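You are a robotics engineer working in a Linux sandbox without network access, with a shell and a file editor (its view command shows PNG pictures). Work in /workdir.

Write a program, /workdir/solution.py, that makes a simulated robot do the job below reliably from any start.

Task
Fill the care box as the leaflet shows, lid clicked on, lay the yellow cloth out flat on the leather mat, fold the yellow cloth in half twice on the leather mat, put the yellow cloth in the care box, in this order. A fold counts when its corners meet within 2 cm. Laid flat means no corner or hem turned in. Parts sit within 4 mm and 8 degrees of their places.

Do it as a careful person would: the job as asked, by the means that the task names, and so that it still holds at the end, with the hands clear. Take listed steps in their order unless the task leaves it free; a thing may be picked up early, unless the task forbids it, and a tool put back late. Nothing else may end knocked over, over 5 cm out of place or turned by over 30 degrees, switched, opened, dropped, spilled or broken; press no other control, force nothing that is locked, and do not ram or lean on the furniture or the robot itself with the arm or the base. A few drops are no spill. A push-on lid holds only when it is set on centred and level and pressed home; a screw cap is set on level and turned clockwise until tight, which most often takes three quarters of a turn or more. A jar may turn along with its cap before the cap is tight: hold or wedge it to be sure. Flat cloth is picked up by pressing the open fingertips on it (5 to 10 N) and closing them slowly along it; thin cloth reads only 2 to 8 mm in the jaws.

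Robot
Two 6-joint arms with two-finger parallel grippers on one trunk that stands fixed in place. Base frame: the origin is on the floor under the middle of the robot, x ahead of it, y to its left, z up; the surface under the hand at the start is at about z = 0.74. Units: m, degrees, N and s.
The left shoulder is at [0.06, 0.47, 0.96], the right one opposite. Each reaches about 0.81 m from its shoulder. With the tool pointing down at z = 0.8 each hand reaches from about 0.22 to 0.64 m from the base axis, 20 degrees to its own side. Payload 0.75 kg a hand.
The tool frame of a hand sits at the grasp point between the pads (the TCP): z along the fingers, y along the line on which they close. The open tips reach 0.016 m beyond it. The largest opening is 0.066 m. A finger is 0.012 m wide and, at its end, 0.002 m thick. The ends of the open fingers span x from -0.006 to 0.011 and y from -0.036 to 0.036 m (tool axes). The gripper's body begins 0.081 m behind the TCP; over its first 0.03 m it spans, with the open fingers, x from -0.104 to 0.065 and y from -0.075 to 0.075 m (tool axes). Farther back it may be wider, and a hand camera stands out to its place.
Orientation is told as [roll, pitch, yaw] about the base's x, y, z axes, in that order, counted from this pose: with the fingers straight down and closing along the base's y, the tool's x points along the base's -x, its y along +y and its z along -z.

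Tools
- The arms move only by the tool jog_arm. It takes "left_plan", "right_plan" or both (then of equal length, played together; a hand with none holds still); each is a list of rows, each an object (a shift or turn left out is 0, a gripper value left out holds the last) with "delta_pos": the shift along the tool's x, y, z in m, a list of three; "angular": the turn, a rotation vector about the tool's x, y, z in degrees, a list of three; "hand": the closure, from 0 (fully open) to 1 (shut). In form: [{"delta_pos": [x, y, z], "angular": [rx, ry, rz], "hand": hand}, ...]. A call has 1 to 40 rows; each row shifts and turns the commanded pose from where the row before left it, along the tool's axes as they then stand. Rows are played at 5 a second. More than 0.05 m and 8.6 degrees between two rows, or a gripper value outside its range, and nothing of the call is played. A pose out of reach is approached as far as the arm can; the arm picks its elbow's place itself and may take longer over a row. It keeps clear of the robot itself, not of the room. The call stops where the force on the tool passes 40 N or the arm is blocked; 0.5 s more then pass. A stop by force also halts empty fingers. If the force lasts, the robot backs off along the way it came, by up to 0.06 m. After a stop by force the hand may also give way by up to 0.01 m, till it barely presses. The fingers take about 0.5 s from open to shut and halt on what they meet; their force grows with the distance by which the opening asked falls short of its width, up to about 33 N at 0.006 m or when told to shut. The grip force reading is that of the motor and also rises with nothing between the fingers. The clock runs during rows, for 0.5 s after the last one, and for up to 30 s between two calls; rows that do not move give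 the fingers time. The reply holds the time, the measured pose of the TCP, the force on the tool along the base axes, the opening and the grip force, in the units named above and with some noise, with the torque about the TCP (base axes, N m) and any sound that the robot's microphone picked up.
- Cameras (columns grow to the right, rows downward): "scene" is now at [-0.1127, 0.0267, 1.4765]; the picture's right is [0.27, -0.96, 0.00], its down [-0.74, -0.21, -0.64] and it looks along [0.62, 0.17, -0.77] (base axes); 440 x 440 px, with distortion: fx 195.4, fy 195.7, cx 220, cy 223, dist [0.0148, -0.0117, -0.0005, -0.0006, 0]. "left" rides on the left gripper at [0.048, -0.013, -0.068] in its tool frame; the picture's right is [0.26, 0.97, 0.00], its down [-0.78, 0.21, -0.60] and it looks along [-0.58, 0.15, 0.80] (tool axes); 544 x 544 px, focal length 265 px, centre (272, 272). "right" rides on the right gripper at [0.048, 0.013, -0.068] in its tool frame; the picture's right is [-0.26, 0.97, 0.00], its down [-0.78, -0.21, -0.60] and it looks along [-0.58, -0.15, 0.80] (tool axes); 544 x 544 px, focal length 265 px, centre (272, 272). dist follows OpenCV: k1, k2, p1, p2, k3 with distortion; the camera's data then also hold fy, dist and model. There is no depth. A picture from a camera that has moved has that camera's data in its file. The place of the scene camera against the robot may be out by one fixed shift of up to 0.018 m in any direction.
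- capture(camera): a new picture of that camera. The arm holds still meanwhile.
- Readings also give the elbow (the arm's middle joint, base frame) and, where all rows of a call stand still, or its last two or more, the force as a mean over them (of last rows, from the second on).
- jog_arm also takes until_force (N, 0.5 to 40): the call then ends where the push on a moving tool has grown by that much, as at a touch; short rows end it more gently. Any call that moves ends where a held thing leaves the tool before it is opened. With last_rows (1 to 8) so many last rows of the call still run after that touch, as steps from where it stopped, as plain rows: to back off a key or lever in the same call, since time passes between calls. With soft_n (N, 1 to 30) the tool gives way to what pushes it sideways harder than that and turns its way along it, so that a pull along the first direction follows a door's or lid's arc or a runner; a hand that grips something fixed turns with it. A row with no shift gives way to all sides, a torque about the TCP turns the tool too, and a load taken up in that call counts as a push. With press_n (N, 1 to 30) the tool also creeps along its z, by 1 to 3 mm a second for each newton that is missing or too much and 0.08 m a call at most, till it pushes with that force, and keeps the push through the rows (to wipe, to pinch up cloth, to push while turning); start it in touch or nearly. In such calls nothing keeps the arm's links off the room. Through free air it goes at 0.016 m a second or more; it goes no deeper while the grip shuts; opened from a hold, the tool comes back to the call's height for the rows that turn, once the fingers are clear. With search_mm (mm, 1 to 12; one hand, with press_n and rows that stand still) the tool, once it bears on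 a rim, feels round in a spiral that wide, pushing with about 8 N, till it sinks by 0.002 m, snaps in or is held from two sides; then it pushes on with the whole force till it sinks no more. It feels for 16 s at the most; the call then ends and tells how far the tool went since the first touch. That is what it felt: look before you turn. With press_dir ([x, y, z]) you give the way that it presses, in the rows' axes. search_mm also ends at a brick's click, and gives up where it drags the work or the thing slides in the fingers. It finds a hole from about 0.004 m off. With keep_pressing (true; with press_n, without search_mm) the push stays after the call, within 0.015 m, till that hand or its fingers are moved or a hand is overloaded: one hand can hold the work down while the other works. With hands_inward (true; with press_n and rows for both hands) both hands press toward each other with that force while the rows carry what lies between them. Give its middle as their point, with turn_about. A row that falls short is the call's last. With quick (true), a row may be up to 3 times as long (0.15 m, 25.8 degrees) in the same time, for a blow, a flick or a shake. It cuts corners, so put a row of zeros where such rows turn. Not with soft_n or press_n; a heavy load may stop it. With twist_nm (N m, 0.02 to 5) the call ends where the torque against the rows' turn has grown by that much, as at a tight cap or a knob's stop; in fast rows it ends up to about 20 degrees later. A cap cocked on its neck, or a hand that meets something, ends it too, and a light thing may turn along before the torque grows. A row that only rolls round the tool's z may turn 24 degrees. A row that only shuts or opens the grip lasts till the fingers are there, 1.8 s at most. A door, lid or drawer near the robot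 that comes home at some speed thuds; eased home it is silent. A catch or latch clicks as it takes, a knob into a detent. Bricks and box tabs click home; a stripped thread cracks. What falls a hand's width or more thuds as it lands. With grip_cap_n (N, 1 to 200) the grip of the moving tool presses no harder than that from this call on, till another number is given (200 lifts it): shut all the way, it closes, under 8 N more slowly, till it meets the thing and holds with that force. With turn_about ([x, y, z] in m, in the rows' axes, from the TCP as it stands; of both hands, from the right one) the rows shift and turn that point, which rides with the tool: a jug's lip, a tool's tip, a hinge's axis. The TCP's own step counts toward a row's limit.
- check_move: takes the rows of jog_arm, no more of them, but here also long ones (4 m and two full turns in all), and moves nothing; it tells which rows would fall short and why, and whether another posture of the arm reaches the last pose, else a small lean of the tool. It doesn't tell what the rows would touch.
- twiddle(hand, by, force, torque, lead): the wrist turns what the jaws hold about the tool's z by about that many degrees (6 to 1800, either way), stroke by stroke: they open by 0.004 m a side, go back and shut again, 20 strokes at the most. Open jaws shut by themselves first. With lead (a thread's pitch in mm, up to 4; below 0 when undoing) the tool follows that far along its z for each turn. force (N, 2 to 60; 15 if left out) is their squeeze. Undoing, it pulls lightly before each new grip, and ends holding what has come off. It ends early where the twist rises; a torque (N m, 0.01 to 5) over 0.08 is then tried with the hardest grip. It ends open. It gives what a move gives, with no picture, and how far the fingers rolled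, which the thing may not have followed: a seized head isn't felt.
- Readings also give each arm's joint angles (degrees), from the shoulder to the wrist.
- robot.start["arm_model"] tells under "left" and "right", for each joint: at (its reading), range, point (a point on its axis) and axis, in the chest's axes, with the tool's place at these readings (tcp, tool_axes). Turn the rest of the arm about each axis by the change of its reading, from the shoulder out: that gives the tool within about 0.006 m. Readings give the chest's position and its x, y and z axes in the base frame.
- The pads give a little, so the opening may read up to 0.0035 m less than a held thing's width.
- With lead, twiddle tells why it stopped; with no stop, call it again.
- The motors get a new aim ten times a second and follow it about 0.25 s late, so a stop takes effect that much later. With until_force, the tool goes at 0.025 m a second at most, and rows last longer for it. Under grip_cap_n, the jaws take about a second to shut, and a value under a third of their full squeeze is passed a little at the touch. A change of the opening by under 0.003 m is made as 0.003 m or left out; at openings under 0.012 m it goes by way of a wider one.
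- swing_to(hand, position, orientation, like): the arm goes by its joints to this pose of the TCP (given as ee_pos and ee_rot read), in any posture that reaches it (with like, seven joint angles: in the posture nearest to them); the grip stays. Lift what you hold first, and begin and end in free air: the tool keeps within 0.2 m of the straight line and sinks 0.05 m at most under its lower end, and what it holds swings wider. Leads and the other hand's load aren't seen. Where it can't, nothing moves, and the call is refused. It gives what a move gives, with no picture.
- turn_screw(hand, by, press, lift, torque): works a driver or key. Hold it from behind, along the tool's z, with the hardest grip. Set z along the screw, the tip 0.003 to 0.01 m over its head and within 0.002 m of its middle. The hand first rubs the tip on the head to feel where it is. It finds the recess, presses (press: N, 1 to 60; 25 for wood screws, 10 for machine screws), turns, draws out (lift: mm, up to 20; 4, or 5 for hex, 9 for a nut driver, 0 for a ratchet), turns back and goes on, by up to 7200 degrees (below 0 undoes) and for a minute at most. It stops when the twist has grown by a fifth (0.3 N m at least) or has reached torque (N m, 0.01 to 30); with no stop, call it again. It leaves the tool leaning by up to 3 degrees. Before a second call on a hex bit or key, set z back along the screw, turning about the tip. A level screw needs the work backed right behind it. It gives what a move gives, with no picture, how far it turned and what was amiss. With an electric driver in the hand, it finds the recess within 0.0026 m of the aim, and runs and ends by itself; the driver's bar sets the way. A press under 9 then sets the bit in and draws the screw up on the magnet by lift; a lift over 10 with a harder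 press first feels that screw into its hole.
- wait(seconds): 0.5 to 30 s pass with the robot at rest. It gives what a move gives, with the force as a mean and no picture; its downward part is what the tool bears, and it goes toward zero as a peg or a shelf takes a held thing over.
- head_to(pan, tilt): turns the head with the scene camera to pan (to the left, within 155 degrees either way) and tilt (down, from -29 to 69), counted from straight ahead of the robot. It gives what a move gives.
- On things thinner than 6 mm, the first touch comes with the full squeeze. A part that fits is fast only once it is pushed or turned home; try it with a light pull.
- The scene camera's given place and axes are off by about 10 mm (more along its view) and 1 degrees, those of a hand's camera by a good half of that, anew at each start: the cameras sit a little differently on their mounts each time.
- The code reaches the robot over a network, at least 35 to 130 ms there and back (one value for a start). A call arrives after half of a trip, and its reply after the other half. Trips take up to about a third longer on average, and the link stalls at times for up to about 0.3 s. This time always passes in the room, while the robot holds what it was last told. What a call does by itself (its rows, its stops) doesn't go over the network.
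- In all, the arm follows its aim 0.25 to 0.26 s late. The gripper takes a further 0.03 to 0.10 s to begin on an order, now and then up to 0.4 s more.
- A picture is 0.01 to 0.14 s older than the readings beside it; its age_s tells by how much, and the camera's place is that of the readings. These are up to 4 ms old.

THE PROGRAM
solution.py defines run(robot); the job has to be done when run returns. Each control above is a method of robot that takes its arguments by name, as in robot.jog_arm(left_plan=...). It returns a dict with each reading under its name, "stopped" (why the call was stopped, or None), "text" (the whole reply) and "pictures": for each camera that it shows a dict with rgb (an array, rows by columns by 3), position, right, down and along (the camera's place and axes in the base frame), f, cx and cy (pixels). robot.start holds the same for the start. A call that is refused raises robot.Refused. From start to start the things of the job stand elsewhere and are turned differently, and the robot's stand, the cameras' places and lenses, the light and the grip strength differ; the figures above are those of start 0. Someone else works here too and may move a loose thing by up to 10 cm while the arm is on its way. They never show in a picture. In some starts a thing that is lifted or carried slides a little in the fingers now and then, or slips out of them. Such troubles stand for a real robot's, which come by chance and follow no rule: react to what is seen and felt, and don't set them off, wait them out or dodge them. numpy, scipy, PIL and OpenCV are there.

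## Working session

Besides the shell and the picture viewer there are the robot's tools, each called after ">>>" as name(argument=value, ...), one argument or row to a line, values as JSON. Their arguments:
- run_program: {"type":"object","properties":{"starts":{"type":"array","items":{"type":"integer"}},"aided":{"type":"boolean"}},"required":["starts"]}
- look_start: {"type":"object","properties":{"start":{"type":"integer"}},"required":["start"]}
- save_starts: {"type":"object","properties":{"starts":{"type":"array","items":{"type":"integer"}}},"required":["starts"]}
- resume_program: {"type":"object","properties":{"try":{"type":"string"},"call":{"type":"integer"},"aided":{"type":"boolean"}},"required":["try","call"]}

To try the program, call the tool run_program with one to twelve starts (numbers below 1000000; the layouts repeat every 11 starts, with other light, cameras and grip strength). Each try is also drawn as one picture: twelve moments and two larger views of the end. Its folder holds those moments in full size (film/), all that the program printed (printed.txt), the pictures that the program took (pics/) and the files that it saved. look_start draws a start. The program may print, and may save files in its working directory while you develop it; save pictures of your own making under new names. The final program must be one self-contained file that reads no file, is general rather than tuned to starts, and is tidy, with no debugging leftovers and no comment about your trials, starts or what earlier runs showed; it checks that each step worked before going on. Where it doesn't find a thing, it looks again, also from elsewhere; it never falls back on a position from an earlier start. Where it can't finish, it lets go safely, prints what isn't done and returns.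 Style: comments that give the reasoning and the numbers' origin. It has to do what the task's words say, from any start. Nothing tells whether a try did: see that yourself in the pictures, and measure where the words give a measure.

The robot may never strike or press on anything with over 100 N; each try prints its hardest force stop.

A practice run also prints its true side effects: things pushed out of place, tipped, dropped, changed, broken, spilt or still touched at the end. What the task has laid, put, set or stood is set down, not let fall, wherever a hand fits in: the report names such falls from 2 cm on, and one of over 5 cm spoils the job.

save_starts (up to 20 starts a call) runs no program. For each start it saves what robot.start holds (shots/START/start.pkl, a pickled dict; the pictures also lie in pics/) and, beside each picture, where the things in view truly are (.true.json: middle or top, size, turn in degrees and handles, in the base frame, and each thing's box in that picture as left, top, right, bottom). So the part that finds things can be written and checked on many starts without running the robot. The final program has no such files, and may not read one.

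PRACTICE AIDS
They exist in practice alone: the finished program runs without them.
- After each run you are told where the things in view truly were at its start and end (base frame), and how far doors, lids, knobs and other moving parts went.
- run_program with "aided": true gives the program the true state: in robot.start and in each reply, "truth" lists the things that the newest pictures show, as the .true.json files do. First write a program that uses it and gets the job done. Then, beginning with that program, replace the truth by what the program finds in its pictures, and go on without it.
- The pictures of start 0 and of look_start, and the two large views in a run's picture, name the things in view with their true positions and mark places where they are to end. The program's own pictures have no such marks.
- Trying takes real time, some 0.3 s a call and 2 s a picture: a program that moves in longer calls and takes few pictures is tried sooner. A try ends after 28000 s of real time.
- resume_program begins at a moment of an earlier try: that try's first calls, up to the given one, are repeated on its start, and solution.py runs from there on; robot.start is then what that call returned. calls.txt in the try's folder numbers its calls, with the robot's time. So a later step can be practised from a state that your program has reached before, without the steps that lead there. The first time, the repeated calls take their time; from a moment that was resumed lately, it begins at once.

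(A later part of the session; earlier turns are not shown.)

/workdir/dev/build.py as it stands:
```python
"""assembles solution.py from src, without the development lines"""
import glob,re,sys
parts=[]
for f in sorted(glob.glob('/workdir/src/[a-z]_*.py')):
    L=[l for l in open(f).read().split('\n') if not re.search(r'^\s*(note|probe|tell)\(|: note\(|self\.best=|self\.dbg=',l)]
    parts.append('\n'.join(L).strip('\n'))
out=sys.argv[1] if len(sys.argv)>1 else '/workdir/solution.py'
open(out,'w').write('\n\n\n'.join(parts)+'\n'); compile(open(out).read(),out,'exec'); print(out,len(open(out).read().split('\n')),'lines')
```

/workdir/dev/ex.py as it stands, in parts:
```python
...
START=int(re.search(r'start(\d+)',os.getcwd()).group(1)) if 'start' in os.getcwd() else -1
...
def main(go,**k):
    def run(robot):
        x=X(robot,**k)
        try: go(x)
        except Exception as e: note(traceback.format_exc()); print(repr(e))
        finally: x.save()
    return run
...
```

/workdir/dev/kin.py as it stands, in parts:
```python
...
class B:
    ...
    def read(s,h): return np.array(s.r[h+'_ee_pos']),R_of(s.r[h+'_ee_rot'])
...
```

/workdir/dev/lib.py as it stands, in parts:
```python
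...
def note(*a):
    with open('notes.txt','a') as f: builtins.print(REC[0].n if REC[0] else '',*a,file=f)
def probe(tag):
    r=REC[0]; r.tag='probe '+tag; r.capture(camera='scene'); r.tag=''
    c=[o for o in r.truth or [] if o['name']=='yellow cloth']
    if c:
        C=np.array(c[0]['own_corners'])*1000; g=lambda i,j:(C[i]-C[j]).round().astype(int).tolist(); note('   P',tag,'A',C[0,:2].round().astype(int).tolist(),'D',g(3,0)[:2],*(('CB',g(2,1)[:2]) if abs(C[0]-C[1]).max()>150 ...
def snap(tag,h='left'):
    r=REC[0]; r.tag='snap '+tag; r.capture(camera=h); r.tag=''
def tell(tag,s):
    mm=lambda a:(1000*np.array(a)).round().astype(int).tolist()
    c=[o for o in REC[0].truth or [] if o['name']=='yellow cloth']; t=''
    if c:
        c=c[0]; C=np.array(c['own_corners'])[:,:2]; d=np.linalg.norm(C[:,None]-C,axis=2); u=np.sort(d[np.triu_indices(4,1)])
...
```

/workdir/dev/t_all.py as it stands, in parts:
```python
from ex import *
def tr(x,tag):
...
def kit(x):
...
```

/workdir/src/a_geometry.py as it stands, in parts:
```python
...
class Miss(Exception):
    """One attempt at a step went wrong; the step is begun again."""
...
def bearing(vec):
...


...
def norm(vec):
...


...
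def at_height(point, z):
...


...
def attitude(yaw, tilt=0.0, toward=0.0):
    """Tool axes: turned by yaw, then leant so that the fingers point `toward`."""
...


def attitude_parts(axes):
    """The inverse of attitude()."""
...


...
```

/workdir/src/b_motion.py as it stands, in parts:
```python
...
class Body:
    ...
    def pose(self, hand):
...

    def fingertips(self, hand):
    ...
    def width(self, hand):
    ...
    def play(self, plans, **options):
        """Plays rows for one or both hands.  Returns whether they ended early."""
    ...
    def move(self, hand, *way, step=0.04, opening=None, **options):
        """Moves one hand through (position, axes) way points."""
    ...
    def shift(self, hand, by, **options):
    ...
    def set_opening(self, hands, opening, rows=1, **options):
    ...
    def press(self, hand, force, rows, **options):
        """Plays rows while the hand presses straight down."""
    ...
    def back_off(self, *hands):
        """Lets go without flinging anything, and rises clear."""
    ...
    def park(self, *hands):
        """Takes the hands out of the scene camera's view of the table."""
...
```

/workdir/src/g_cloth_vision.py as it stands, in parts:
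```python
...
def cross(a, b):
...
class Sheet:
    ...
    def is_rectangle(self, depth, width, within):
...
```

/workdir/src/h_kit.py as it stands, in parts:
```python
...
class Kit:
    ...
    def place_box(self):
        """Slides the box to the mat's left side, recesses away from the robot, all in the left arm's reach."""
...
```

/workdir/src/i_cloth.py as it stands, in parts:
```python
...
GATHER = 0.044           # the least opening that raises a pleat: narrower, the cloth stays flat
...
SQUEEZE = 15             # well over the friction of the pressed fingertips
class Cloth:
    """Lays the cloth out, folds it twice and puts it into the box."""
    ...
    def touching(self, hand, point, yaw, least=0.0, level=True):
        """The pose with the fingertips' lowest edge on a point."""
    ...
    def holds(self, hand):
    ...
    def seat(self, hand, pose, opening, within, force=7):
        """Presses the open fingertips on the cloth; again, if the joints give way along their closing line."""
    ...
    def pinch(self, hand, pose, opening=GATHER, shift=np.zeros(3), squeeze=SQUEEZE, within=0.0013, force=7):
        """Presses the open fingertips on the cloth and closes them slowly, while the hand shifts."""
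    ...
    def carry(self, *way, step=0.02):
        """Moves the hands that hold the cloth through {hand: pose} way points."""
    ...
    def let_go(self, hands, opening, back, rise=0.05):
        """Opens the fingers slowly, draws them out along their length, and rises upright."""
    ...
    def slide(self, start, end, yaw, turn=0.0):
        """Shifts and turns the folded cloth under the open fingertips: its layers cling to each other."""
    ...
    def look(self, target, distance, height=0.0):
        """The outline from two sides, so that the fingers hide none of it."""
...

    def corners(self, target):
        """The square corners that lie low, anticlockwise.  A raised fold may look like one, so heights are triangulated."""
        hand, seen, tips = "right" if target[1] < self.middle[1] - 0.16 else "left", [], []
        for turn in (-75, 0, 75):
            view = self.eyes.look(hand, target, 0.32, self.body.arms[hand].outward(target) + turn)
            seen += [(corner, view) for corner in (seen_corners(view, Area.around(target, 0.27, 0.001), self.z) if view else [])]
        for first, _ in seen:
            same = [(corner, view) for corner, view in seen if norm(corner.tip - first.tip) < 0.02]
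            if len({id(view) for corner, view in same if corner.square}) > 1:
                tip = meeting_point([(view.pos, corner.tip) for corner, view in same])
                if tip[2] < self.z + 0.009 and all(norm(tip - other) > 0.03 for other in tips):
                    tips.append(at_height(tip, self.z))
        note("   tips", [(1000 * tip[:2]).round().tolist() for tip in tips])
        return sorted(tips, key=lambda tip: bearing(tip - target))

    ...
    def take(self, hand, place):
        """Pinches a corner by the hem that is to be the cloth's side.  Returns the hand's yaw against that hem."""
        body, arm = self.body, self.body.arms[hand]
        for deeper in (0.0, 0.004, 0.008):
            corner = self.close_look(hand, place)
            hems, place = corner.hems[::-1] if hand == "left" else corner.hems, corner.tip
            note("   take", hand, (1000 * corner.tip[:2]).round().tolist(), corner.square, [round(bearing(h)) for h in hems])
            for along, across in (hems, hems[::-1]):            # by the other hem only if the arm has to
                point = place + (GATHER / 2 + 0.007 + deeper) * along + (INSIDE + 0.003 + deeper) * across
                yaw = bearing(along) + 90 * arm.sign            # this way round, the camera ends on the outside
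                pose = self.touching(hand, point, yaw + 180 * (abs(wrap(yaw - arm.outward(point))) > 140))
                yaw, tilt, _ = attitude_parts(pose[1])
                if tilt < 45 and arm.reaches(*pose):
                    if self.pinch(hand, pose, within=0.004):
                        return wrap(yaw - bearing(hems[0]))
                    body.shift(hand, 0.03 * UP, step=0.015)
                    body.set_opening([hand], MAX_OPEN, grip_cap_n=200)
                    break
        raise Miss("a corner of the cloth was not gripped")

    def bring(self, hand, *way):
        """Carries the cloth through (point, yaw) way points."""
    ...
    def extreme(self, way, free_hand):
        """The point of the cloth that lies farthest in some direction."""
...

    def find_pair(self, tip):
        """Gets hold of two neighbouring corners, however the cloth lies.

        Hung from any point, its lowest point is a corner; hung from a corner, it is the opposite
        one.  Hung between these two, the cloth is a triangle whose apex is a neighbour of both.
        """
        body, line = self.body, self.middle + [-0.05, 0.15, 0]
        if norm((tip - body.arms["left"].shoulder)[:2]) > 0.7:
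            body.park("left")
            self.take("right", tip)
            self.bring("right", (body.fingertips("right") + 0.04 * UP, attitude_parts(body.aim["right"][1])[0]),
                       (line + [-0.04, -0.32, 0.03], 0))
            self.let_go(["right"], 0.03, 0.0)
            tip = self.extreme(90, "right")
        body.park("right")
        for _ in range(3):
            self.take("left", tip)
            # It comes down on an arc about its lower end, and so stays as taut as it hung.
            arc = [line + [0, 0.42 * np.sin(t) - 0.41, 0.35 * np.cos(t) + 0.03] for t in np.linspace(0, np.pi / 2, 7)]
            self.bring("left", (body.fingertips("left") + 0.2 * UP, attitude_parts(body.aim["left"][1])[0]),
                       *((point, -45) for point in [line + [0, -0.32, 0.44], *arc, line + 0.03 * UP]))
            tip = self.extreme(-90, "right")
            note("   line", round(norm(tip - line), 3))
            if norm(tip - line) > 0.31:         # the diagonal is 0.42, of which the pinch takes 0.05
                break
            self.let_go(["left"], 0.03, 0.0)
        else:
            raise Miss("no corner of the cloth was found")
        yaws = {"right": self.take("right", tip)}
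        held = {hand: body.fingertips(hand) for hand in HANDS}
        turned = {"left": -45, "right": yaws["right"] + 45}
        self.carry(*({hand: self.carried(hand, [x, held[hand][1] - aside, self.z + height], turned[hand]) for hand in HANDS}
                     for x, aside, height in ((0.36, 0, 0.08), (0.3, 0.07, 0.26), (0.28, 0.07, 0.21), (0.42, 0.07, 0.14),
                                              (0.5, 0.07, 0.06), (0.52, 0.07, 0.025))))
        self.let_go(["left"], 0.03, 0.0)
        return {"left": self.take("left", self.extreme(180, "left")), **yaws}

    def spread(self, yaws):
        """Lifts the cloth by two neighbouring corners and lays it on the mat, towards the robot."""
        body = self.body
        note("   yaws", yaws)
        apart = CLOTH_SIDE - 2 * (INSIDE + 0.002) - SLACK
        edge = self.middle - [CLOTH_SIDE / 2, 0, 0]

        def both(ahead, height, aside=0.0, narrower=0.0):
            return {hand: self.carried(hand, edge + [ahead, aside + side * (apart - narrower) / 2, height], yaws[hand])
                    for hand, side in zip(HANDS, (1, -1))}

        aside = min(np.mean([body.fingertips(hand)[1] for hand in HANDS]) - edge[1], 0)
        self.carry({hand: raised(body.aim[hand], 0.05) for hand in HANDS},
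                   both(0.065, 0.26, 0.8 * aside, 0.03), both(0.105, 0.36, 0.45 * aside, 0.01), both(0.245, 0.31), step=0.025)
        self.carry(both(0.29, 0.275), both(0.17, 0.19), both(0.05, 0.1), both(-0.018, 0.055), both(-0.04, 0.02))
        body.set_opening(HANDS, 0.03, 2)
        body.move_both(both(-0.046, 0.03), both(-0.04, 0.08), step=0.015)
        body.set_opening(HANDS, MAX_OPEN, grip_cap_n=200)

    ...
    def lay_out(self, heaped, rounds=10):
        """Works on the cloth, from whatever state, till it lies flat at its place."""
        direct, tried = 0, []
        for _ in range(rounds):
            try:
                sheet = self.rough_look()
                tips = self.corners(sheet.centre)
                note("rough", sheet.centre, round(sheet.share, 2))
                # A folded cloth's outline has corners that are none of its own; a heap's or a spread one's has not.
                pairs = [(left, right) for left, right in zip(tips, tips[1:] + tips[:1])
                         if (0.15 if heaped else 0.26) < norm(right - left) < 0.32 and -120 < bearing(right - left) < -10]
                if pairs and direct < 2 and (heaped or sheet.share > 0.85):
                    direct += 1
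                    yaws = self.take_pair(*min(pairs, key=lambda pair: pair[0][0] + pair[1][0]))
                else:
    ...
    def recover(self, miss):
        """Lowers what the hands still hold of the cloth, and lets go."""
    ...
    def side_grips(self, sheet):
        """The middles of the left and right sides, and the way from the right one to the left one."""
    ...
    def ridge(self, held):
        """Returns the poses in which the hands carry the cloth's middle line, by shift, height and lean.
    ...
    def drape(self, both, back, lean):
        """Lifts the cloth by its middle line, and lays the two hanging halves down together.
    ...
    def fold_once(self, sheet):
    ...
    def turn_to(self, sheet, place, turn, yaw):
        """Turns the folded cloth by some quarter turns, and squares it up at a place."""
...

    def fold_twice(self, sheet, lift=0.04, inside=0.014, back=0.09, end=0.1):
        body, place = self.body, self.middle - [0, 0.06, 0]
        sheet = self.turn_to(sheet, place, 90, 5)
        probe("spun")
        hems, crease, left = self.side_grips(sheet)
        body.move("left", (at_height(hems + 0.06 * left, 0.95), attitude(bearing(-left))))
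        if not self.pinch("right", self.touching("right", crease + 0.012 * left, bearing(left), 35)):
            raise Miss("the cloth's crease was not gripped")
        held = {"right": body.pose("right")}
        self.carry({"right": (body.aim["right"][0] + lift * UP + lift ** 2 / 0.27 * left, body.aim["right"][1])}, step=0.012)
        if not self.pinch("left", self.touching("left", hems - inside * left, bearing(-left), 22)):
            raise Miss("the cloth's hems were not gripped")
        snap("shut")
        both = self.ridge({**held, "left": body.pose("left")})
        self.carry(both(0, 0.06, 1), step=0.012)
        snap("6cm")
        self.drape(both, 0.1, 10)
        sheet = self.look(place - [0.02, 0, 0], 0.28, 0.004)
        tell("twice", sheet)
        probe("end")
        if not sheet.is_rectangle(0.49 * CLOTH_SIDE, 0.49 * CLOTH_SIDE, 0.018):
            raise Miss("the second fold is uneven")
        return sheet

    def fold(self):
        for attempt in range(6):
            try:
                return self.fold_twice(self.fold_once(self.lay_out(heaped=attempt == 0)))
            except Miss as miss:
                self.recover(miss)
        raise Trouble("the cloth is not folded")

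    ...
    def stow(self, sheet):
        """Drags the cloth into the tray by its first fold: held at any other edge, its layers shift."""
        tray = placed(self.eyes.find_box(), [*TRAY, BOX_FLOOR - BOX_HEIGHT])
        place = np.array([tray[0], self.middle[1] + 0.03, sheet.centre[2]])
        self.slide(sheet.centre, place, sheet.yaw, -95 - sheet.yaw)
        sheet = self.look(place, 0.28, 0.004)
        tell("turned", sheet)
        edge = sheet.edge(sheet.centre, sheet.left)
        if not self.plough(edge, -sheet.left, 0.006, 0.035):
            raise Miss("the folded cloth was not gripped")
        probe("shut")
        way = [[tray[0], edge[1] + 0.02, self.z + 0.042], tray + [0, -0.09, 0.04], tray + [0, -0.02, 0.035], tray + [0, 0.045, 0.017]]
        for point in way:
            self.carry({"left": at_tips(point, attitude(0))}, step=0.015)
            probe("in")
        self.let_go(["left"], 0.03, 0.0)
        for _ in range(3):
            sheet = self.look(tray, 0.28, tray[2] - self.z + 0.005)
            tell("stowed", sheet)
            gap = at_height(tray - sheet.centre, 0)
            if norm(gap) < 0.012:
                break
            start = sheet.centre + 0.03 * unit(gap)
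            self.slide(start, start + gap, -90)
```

View /workdir/dev/m.png

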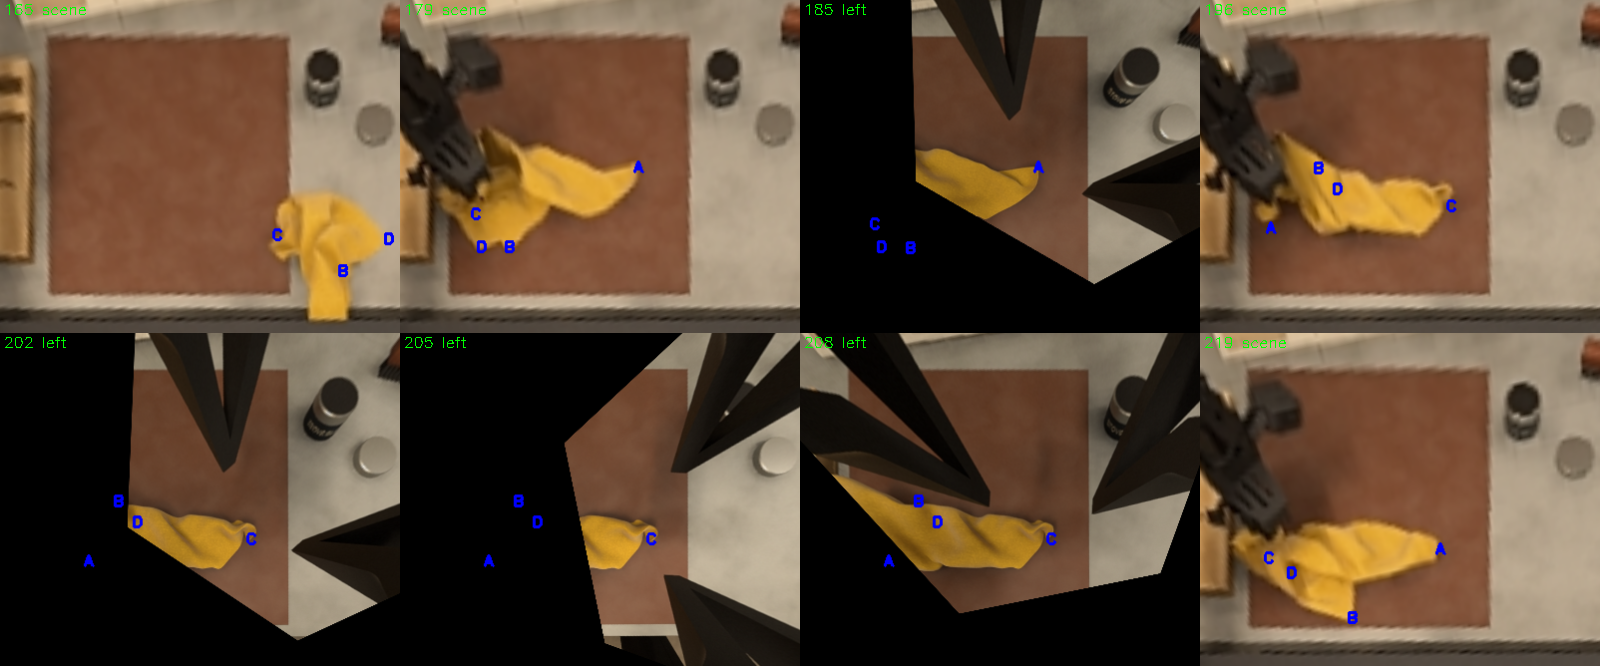

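```bash
cd /workdir; cp src/i_cloth.py dev/i_cloth_ctx16.py; python3 - <<'E'
import re
p='src/i_cloth.py'; s=open(p).read()
def sub(a,b,new):
    global s
    i=s.index(a); j=s.index(b,i); s=s[:i]+new+s[j:]
s=s.replace('''    def corners(self, target):
        """The square corners that lie low, anticlockwise.  A raised fold may look like one, so heights are triangulated."""
        hand, seen, tips = "right" if target[1] < self.middle[1] - 0.16 else "left", [], []
''','''    def corners(self, hand, target):
        """The square corners that lie low, anticlockwise.  A raised fold may look like one, so heights are triangulated."""
        seen, tips = [], []
''')
s=s.replace('tips = self.corners(sheet.centre)','tips = self.corners("right" if sheet.centre[1] < self.middle[1] - 0.16 else "left", sheet.centre)')
s=s.replace('for deeper in (0.0, 0.004, 0.008):','for deeper, force in ((0.0, 10), (0.003, 14), (0.006, 18)):')
s=s.replace('if self.pinch(hand, pose, within=0.004):','if self.pinch(hand, pose, within=0.004, force=force):')
sub('    def find_pair(','    def spread(','''    def find_pair(self, tip):
        """Gets hold of two neighbouring corners, however the cloth lies.

        Hung from any point, its lowest point is a corner.  Hung from a corner and trailed
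        onto the mat, it lies like a kite, whose side corners are that corner's neighbours.
        """
        body, end = self.body, self.middle + [-0.01, 0.11, 0]
        if norm((tip - body.arms["left"].shoulder)[:2]) > 0.7:
            body.park("left")
            self.take("right", tip)
            self.bring("right", (body.fingertips("right") + 0.04 * UP, attitude_parts(body.aim["right"][1])[0]),
                       (end + [0.02, -0.26, 0.03], 0))
            self.let_go(["right"], 0.03, 0.0)
            tip = self.extreme(90, "right")
        for _ in range(4):
            body.park("right")
            yaw = self.take("left", tip)
            self.bring("left", (body.fingertips("left") + 0.2 * UP, attitude_parts(body.aim["left"][1])[0]),
                       *((end + [0, -behind, height], yaw - 45) for behind, height in ((0.32, 0.44), (0.39, 0.39), (0.02, 0.03), (0, 0.025))))
            tip = self.extreme(-90, "right")
            note("   line", round(norm(tip - end), 3))
            probe("kite")
            if norm(tip - end) > 0.33:          # the diagonal is 0.42, of which the pinch takes 0.04
                sides = [corner for corner in self.corners("right", end - [0.03, 0.23, 0])
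                         if 0.16 < norm(corner - end) < 0.3 and cross(corner - end, tip - end) > 0]
                if sides:
                    return {"left": yaw, "right": self.take("right", sides[0])}
            self.let_go(["left"], 0.03, 0.0)
        raise Miss("no pair of the cloth's corners was found")

''')
sub('    def fold_twice(','    def fold(','''    def pinch_hems(self, pose, force):
        """Pinches two layers.  The lower one buckles only under a hard press, which would jam the shutting fingers."""
        body = self.body
        self.seat("left", pose, GATHER, 0.0013, force)
        body.press("left", force, [{"hand": 1 - width / MAX_OPEN} for width in np.linspace(GATHER, 0.024, 6)[1:]] + [{}], grip_cap_n=200)
        snap("g")
        pressed = body.pose("left")[0][2]
        for step in [0.007] + [0.0025] * 12:
            body.shift("left", step * UP, step=0.01)
            if body.pose("left")[0][2] > pressed + 0.0008:
                break
        if body.set_opening(["left"], 0.0, 3, grip_cap_n=SQUEEZE) or body.width("left") > 0.006:
            body.play({"left": [{"hand": 1.0}, {}, {}]}, grip_cap_n=200)
        snap("s")
        note("HEM", force, "rise", round(1000 * (body.pose("left")[0][2] - pressed), 1), "w", body.width("left"))
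        return 0.00235 < body.width("left") < 0.006

    def pinch_crease(self, crease, left):
        body = self.body
        for force in (12, 16, 20):
            if self.pinch("right", self.touching("right", crease + 0.012 * left, bearing(left), 35), force=force):
                return body.pose("right")
            body.shift("right", 0.035 * UP, step=0.015)
            body.set_opening(["right"], MAX_OPEN, grip_cap_n=200)
        raise Miss("the cloth's crease was not gripped")

    def fold_twice(self, sheet, force=16, lift=0.0):
        body, place, held = self.body, self.middle - [0, 0.06, 0], {}
        sheet = self.turn_to(sheet, place, 90, -3)
        probe("spun")
        hems, crease, left = self.side_grips(sheet)
        if lift:
            body.move("left", (at_height(hems + 0.06 * left, 0.95), attitude(bearing(-left))))
            held["right"] = self.pinch_crease(crease, left)
            self.carry({"right": (body.aim["right"][0] + lift * UP + lift ** 2 / 0.27 * left, body.aim["right"][1])}, step=0.012)
        if not self.pinch_hems(self.touching("left", hems - 0.012 * left, bearing(-left), 25), force):
            if lift:
                body.back_off("right")
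                body.park("right")
            if self.holds("left"):              # by the top layer alone, it is opened again
                self.bring("left", *((hems - way * left + height * UP, bearing(-left))
                                     for way, height in ((0.03, 0.06), (0.15, 0.125), (0.27, 0.07), (0.31, 0.02))))
            raise Miss("the cloth's hems were not both gripped")
        held["left"] = body.pose("left")
        both = self.ridge(held if lift else {**held, "right": self.pinch_crease(crease, left)})
        self.carry(both(0, 0.06, 1), step=0.012)
        snap("6cm")
        self.drape(both, 0.1, 10)
        sheet = self.look(place - [0.03, 0, 0], 0.28, 0.004)
        tell("twice", sheet)
        probe("end")
        if not sheet.is_rectangle(0.49 * CLOTH_SIDE, 0.49 * CLOTH_SIDE, 0.018):
            raise Miss("the second fold is uneven")
        return sheet

''')
s=s.replace('''        self.slide(sheet.centre, place, sheet.yaw, -95 - sheet.yaw)
        sheet = self.look(place, 0.28, 0.004)
        tell("turned", sheet)
''','''        sheet = self.turn_to(sheet, place, -180, 0)
        probe("turned")
''')
s=s.replace('''            self.slide(start, start + gap, -90)''','''            self.slide(start, start + gap, -90)
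        probe("stowed")''')
open(p,'w').write(s)
E
sed -i 's/note|probe|tell/note|probe|tell|snap/' dev/build.py
cat > dev/t_x2.py <<'E'
from t_all import *
VAR=[(16,0),(24,0),(16,0.04)]
def go(x):
    c=Cloth(x.b,x.e); i=[0,1,2,3,5,6,8,9,10,11,12,16].index(START)
    Kit(x.b,x.e).place_box()
    s=c.lay_out(True,2)
    try: s=c.fold_twice(c.fold_once(s),*VAR[i%3])
    except Miss as m:
        c.recover(m); c.lay_out(False,2); return
    c.stow(s)
E
cat > solution.py <<'E'
import sys; sys.path.insert(0,'/workdir/dev')
from t_x2 import *
run=main(go)
E
python3 -c "import solution"
```

```text
(no output)
```

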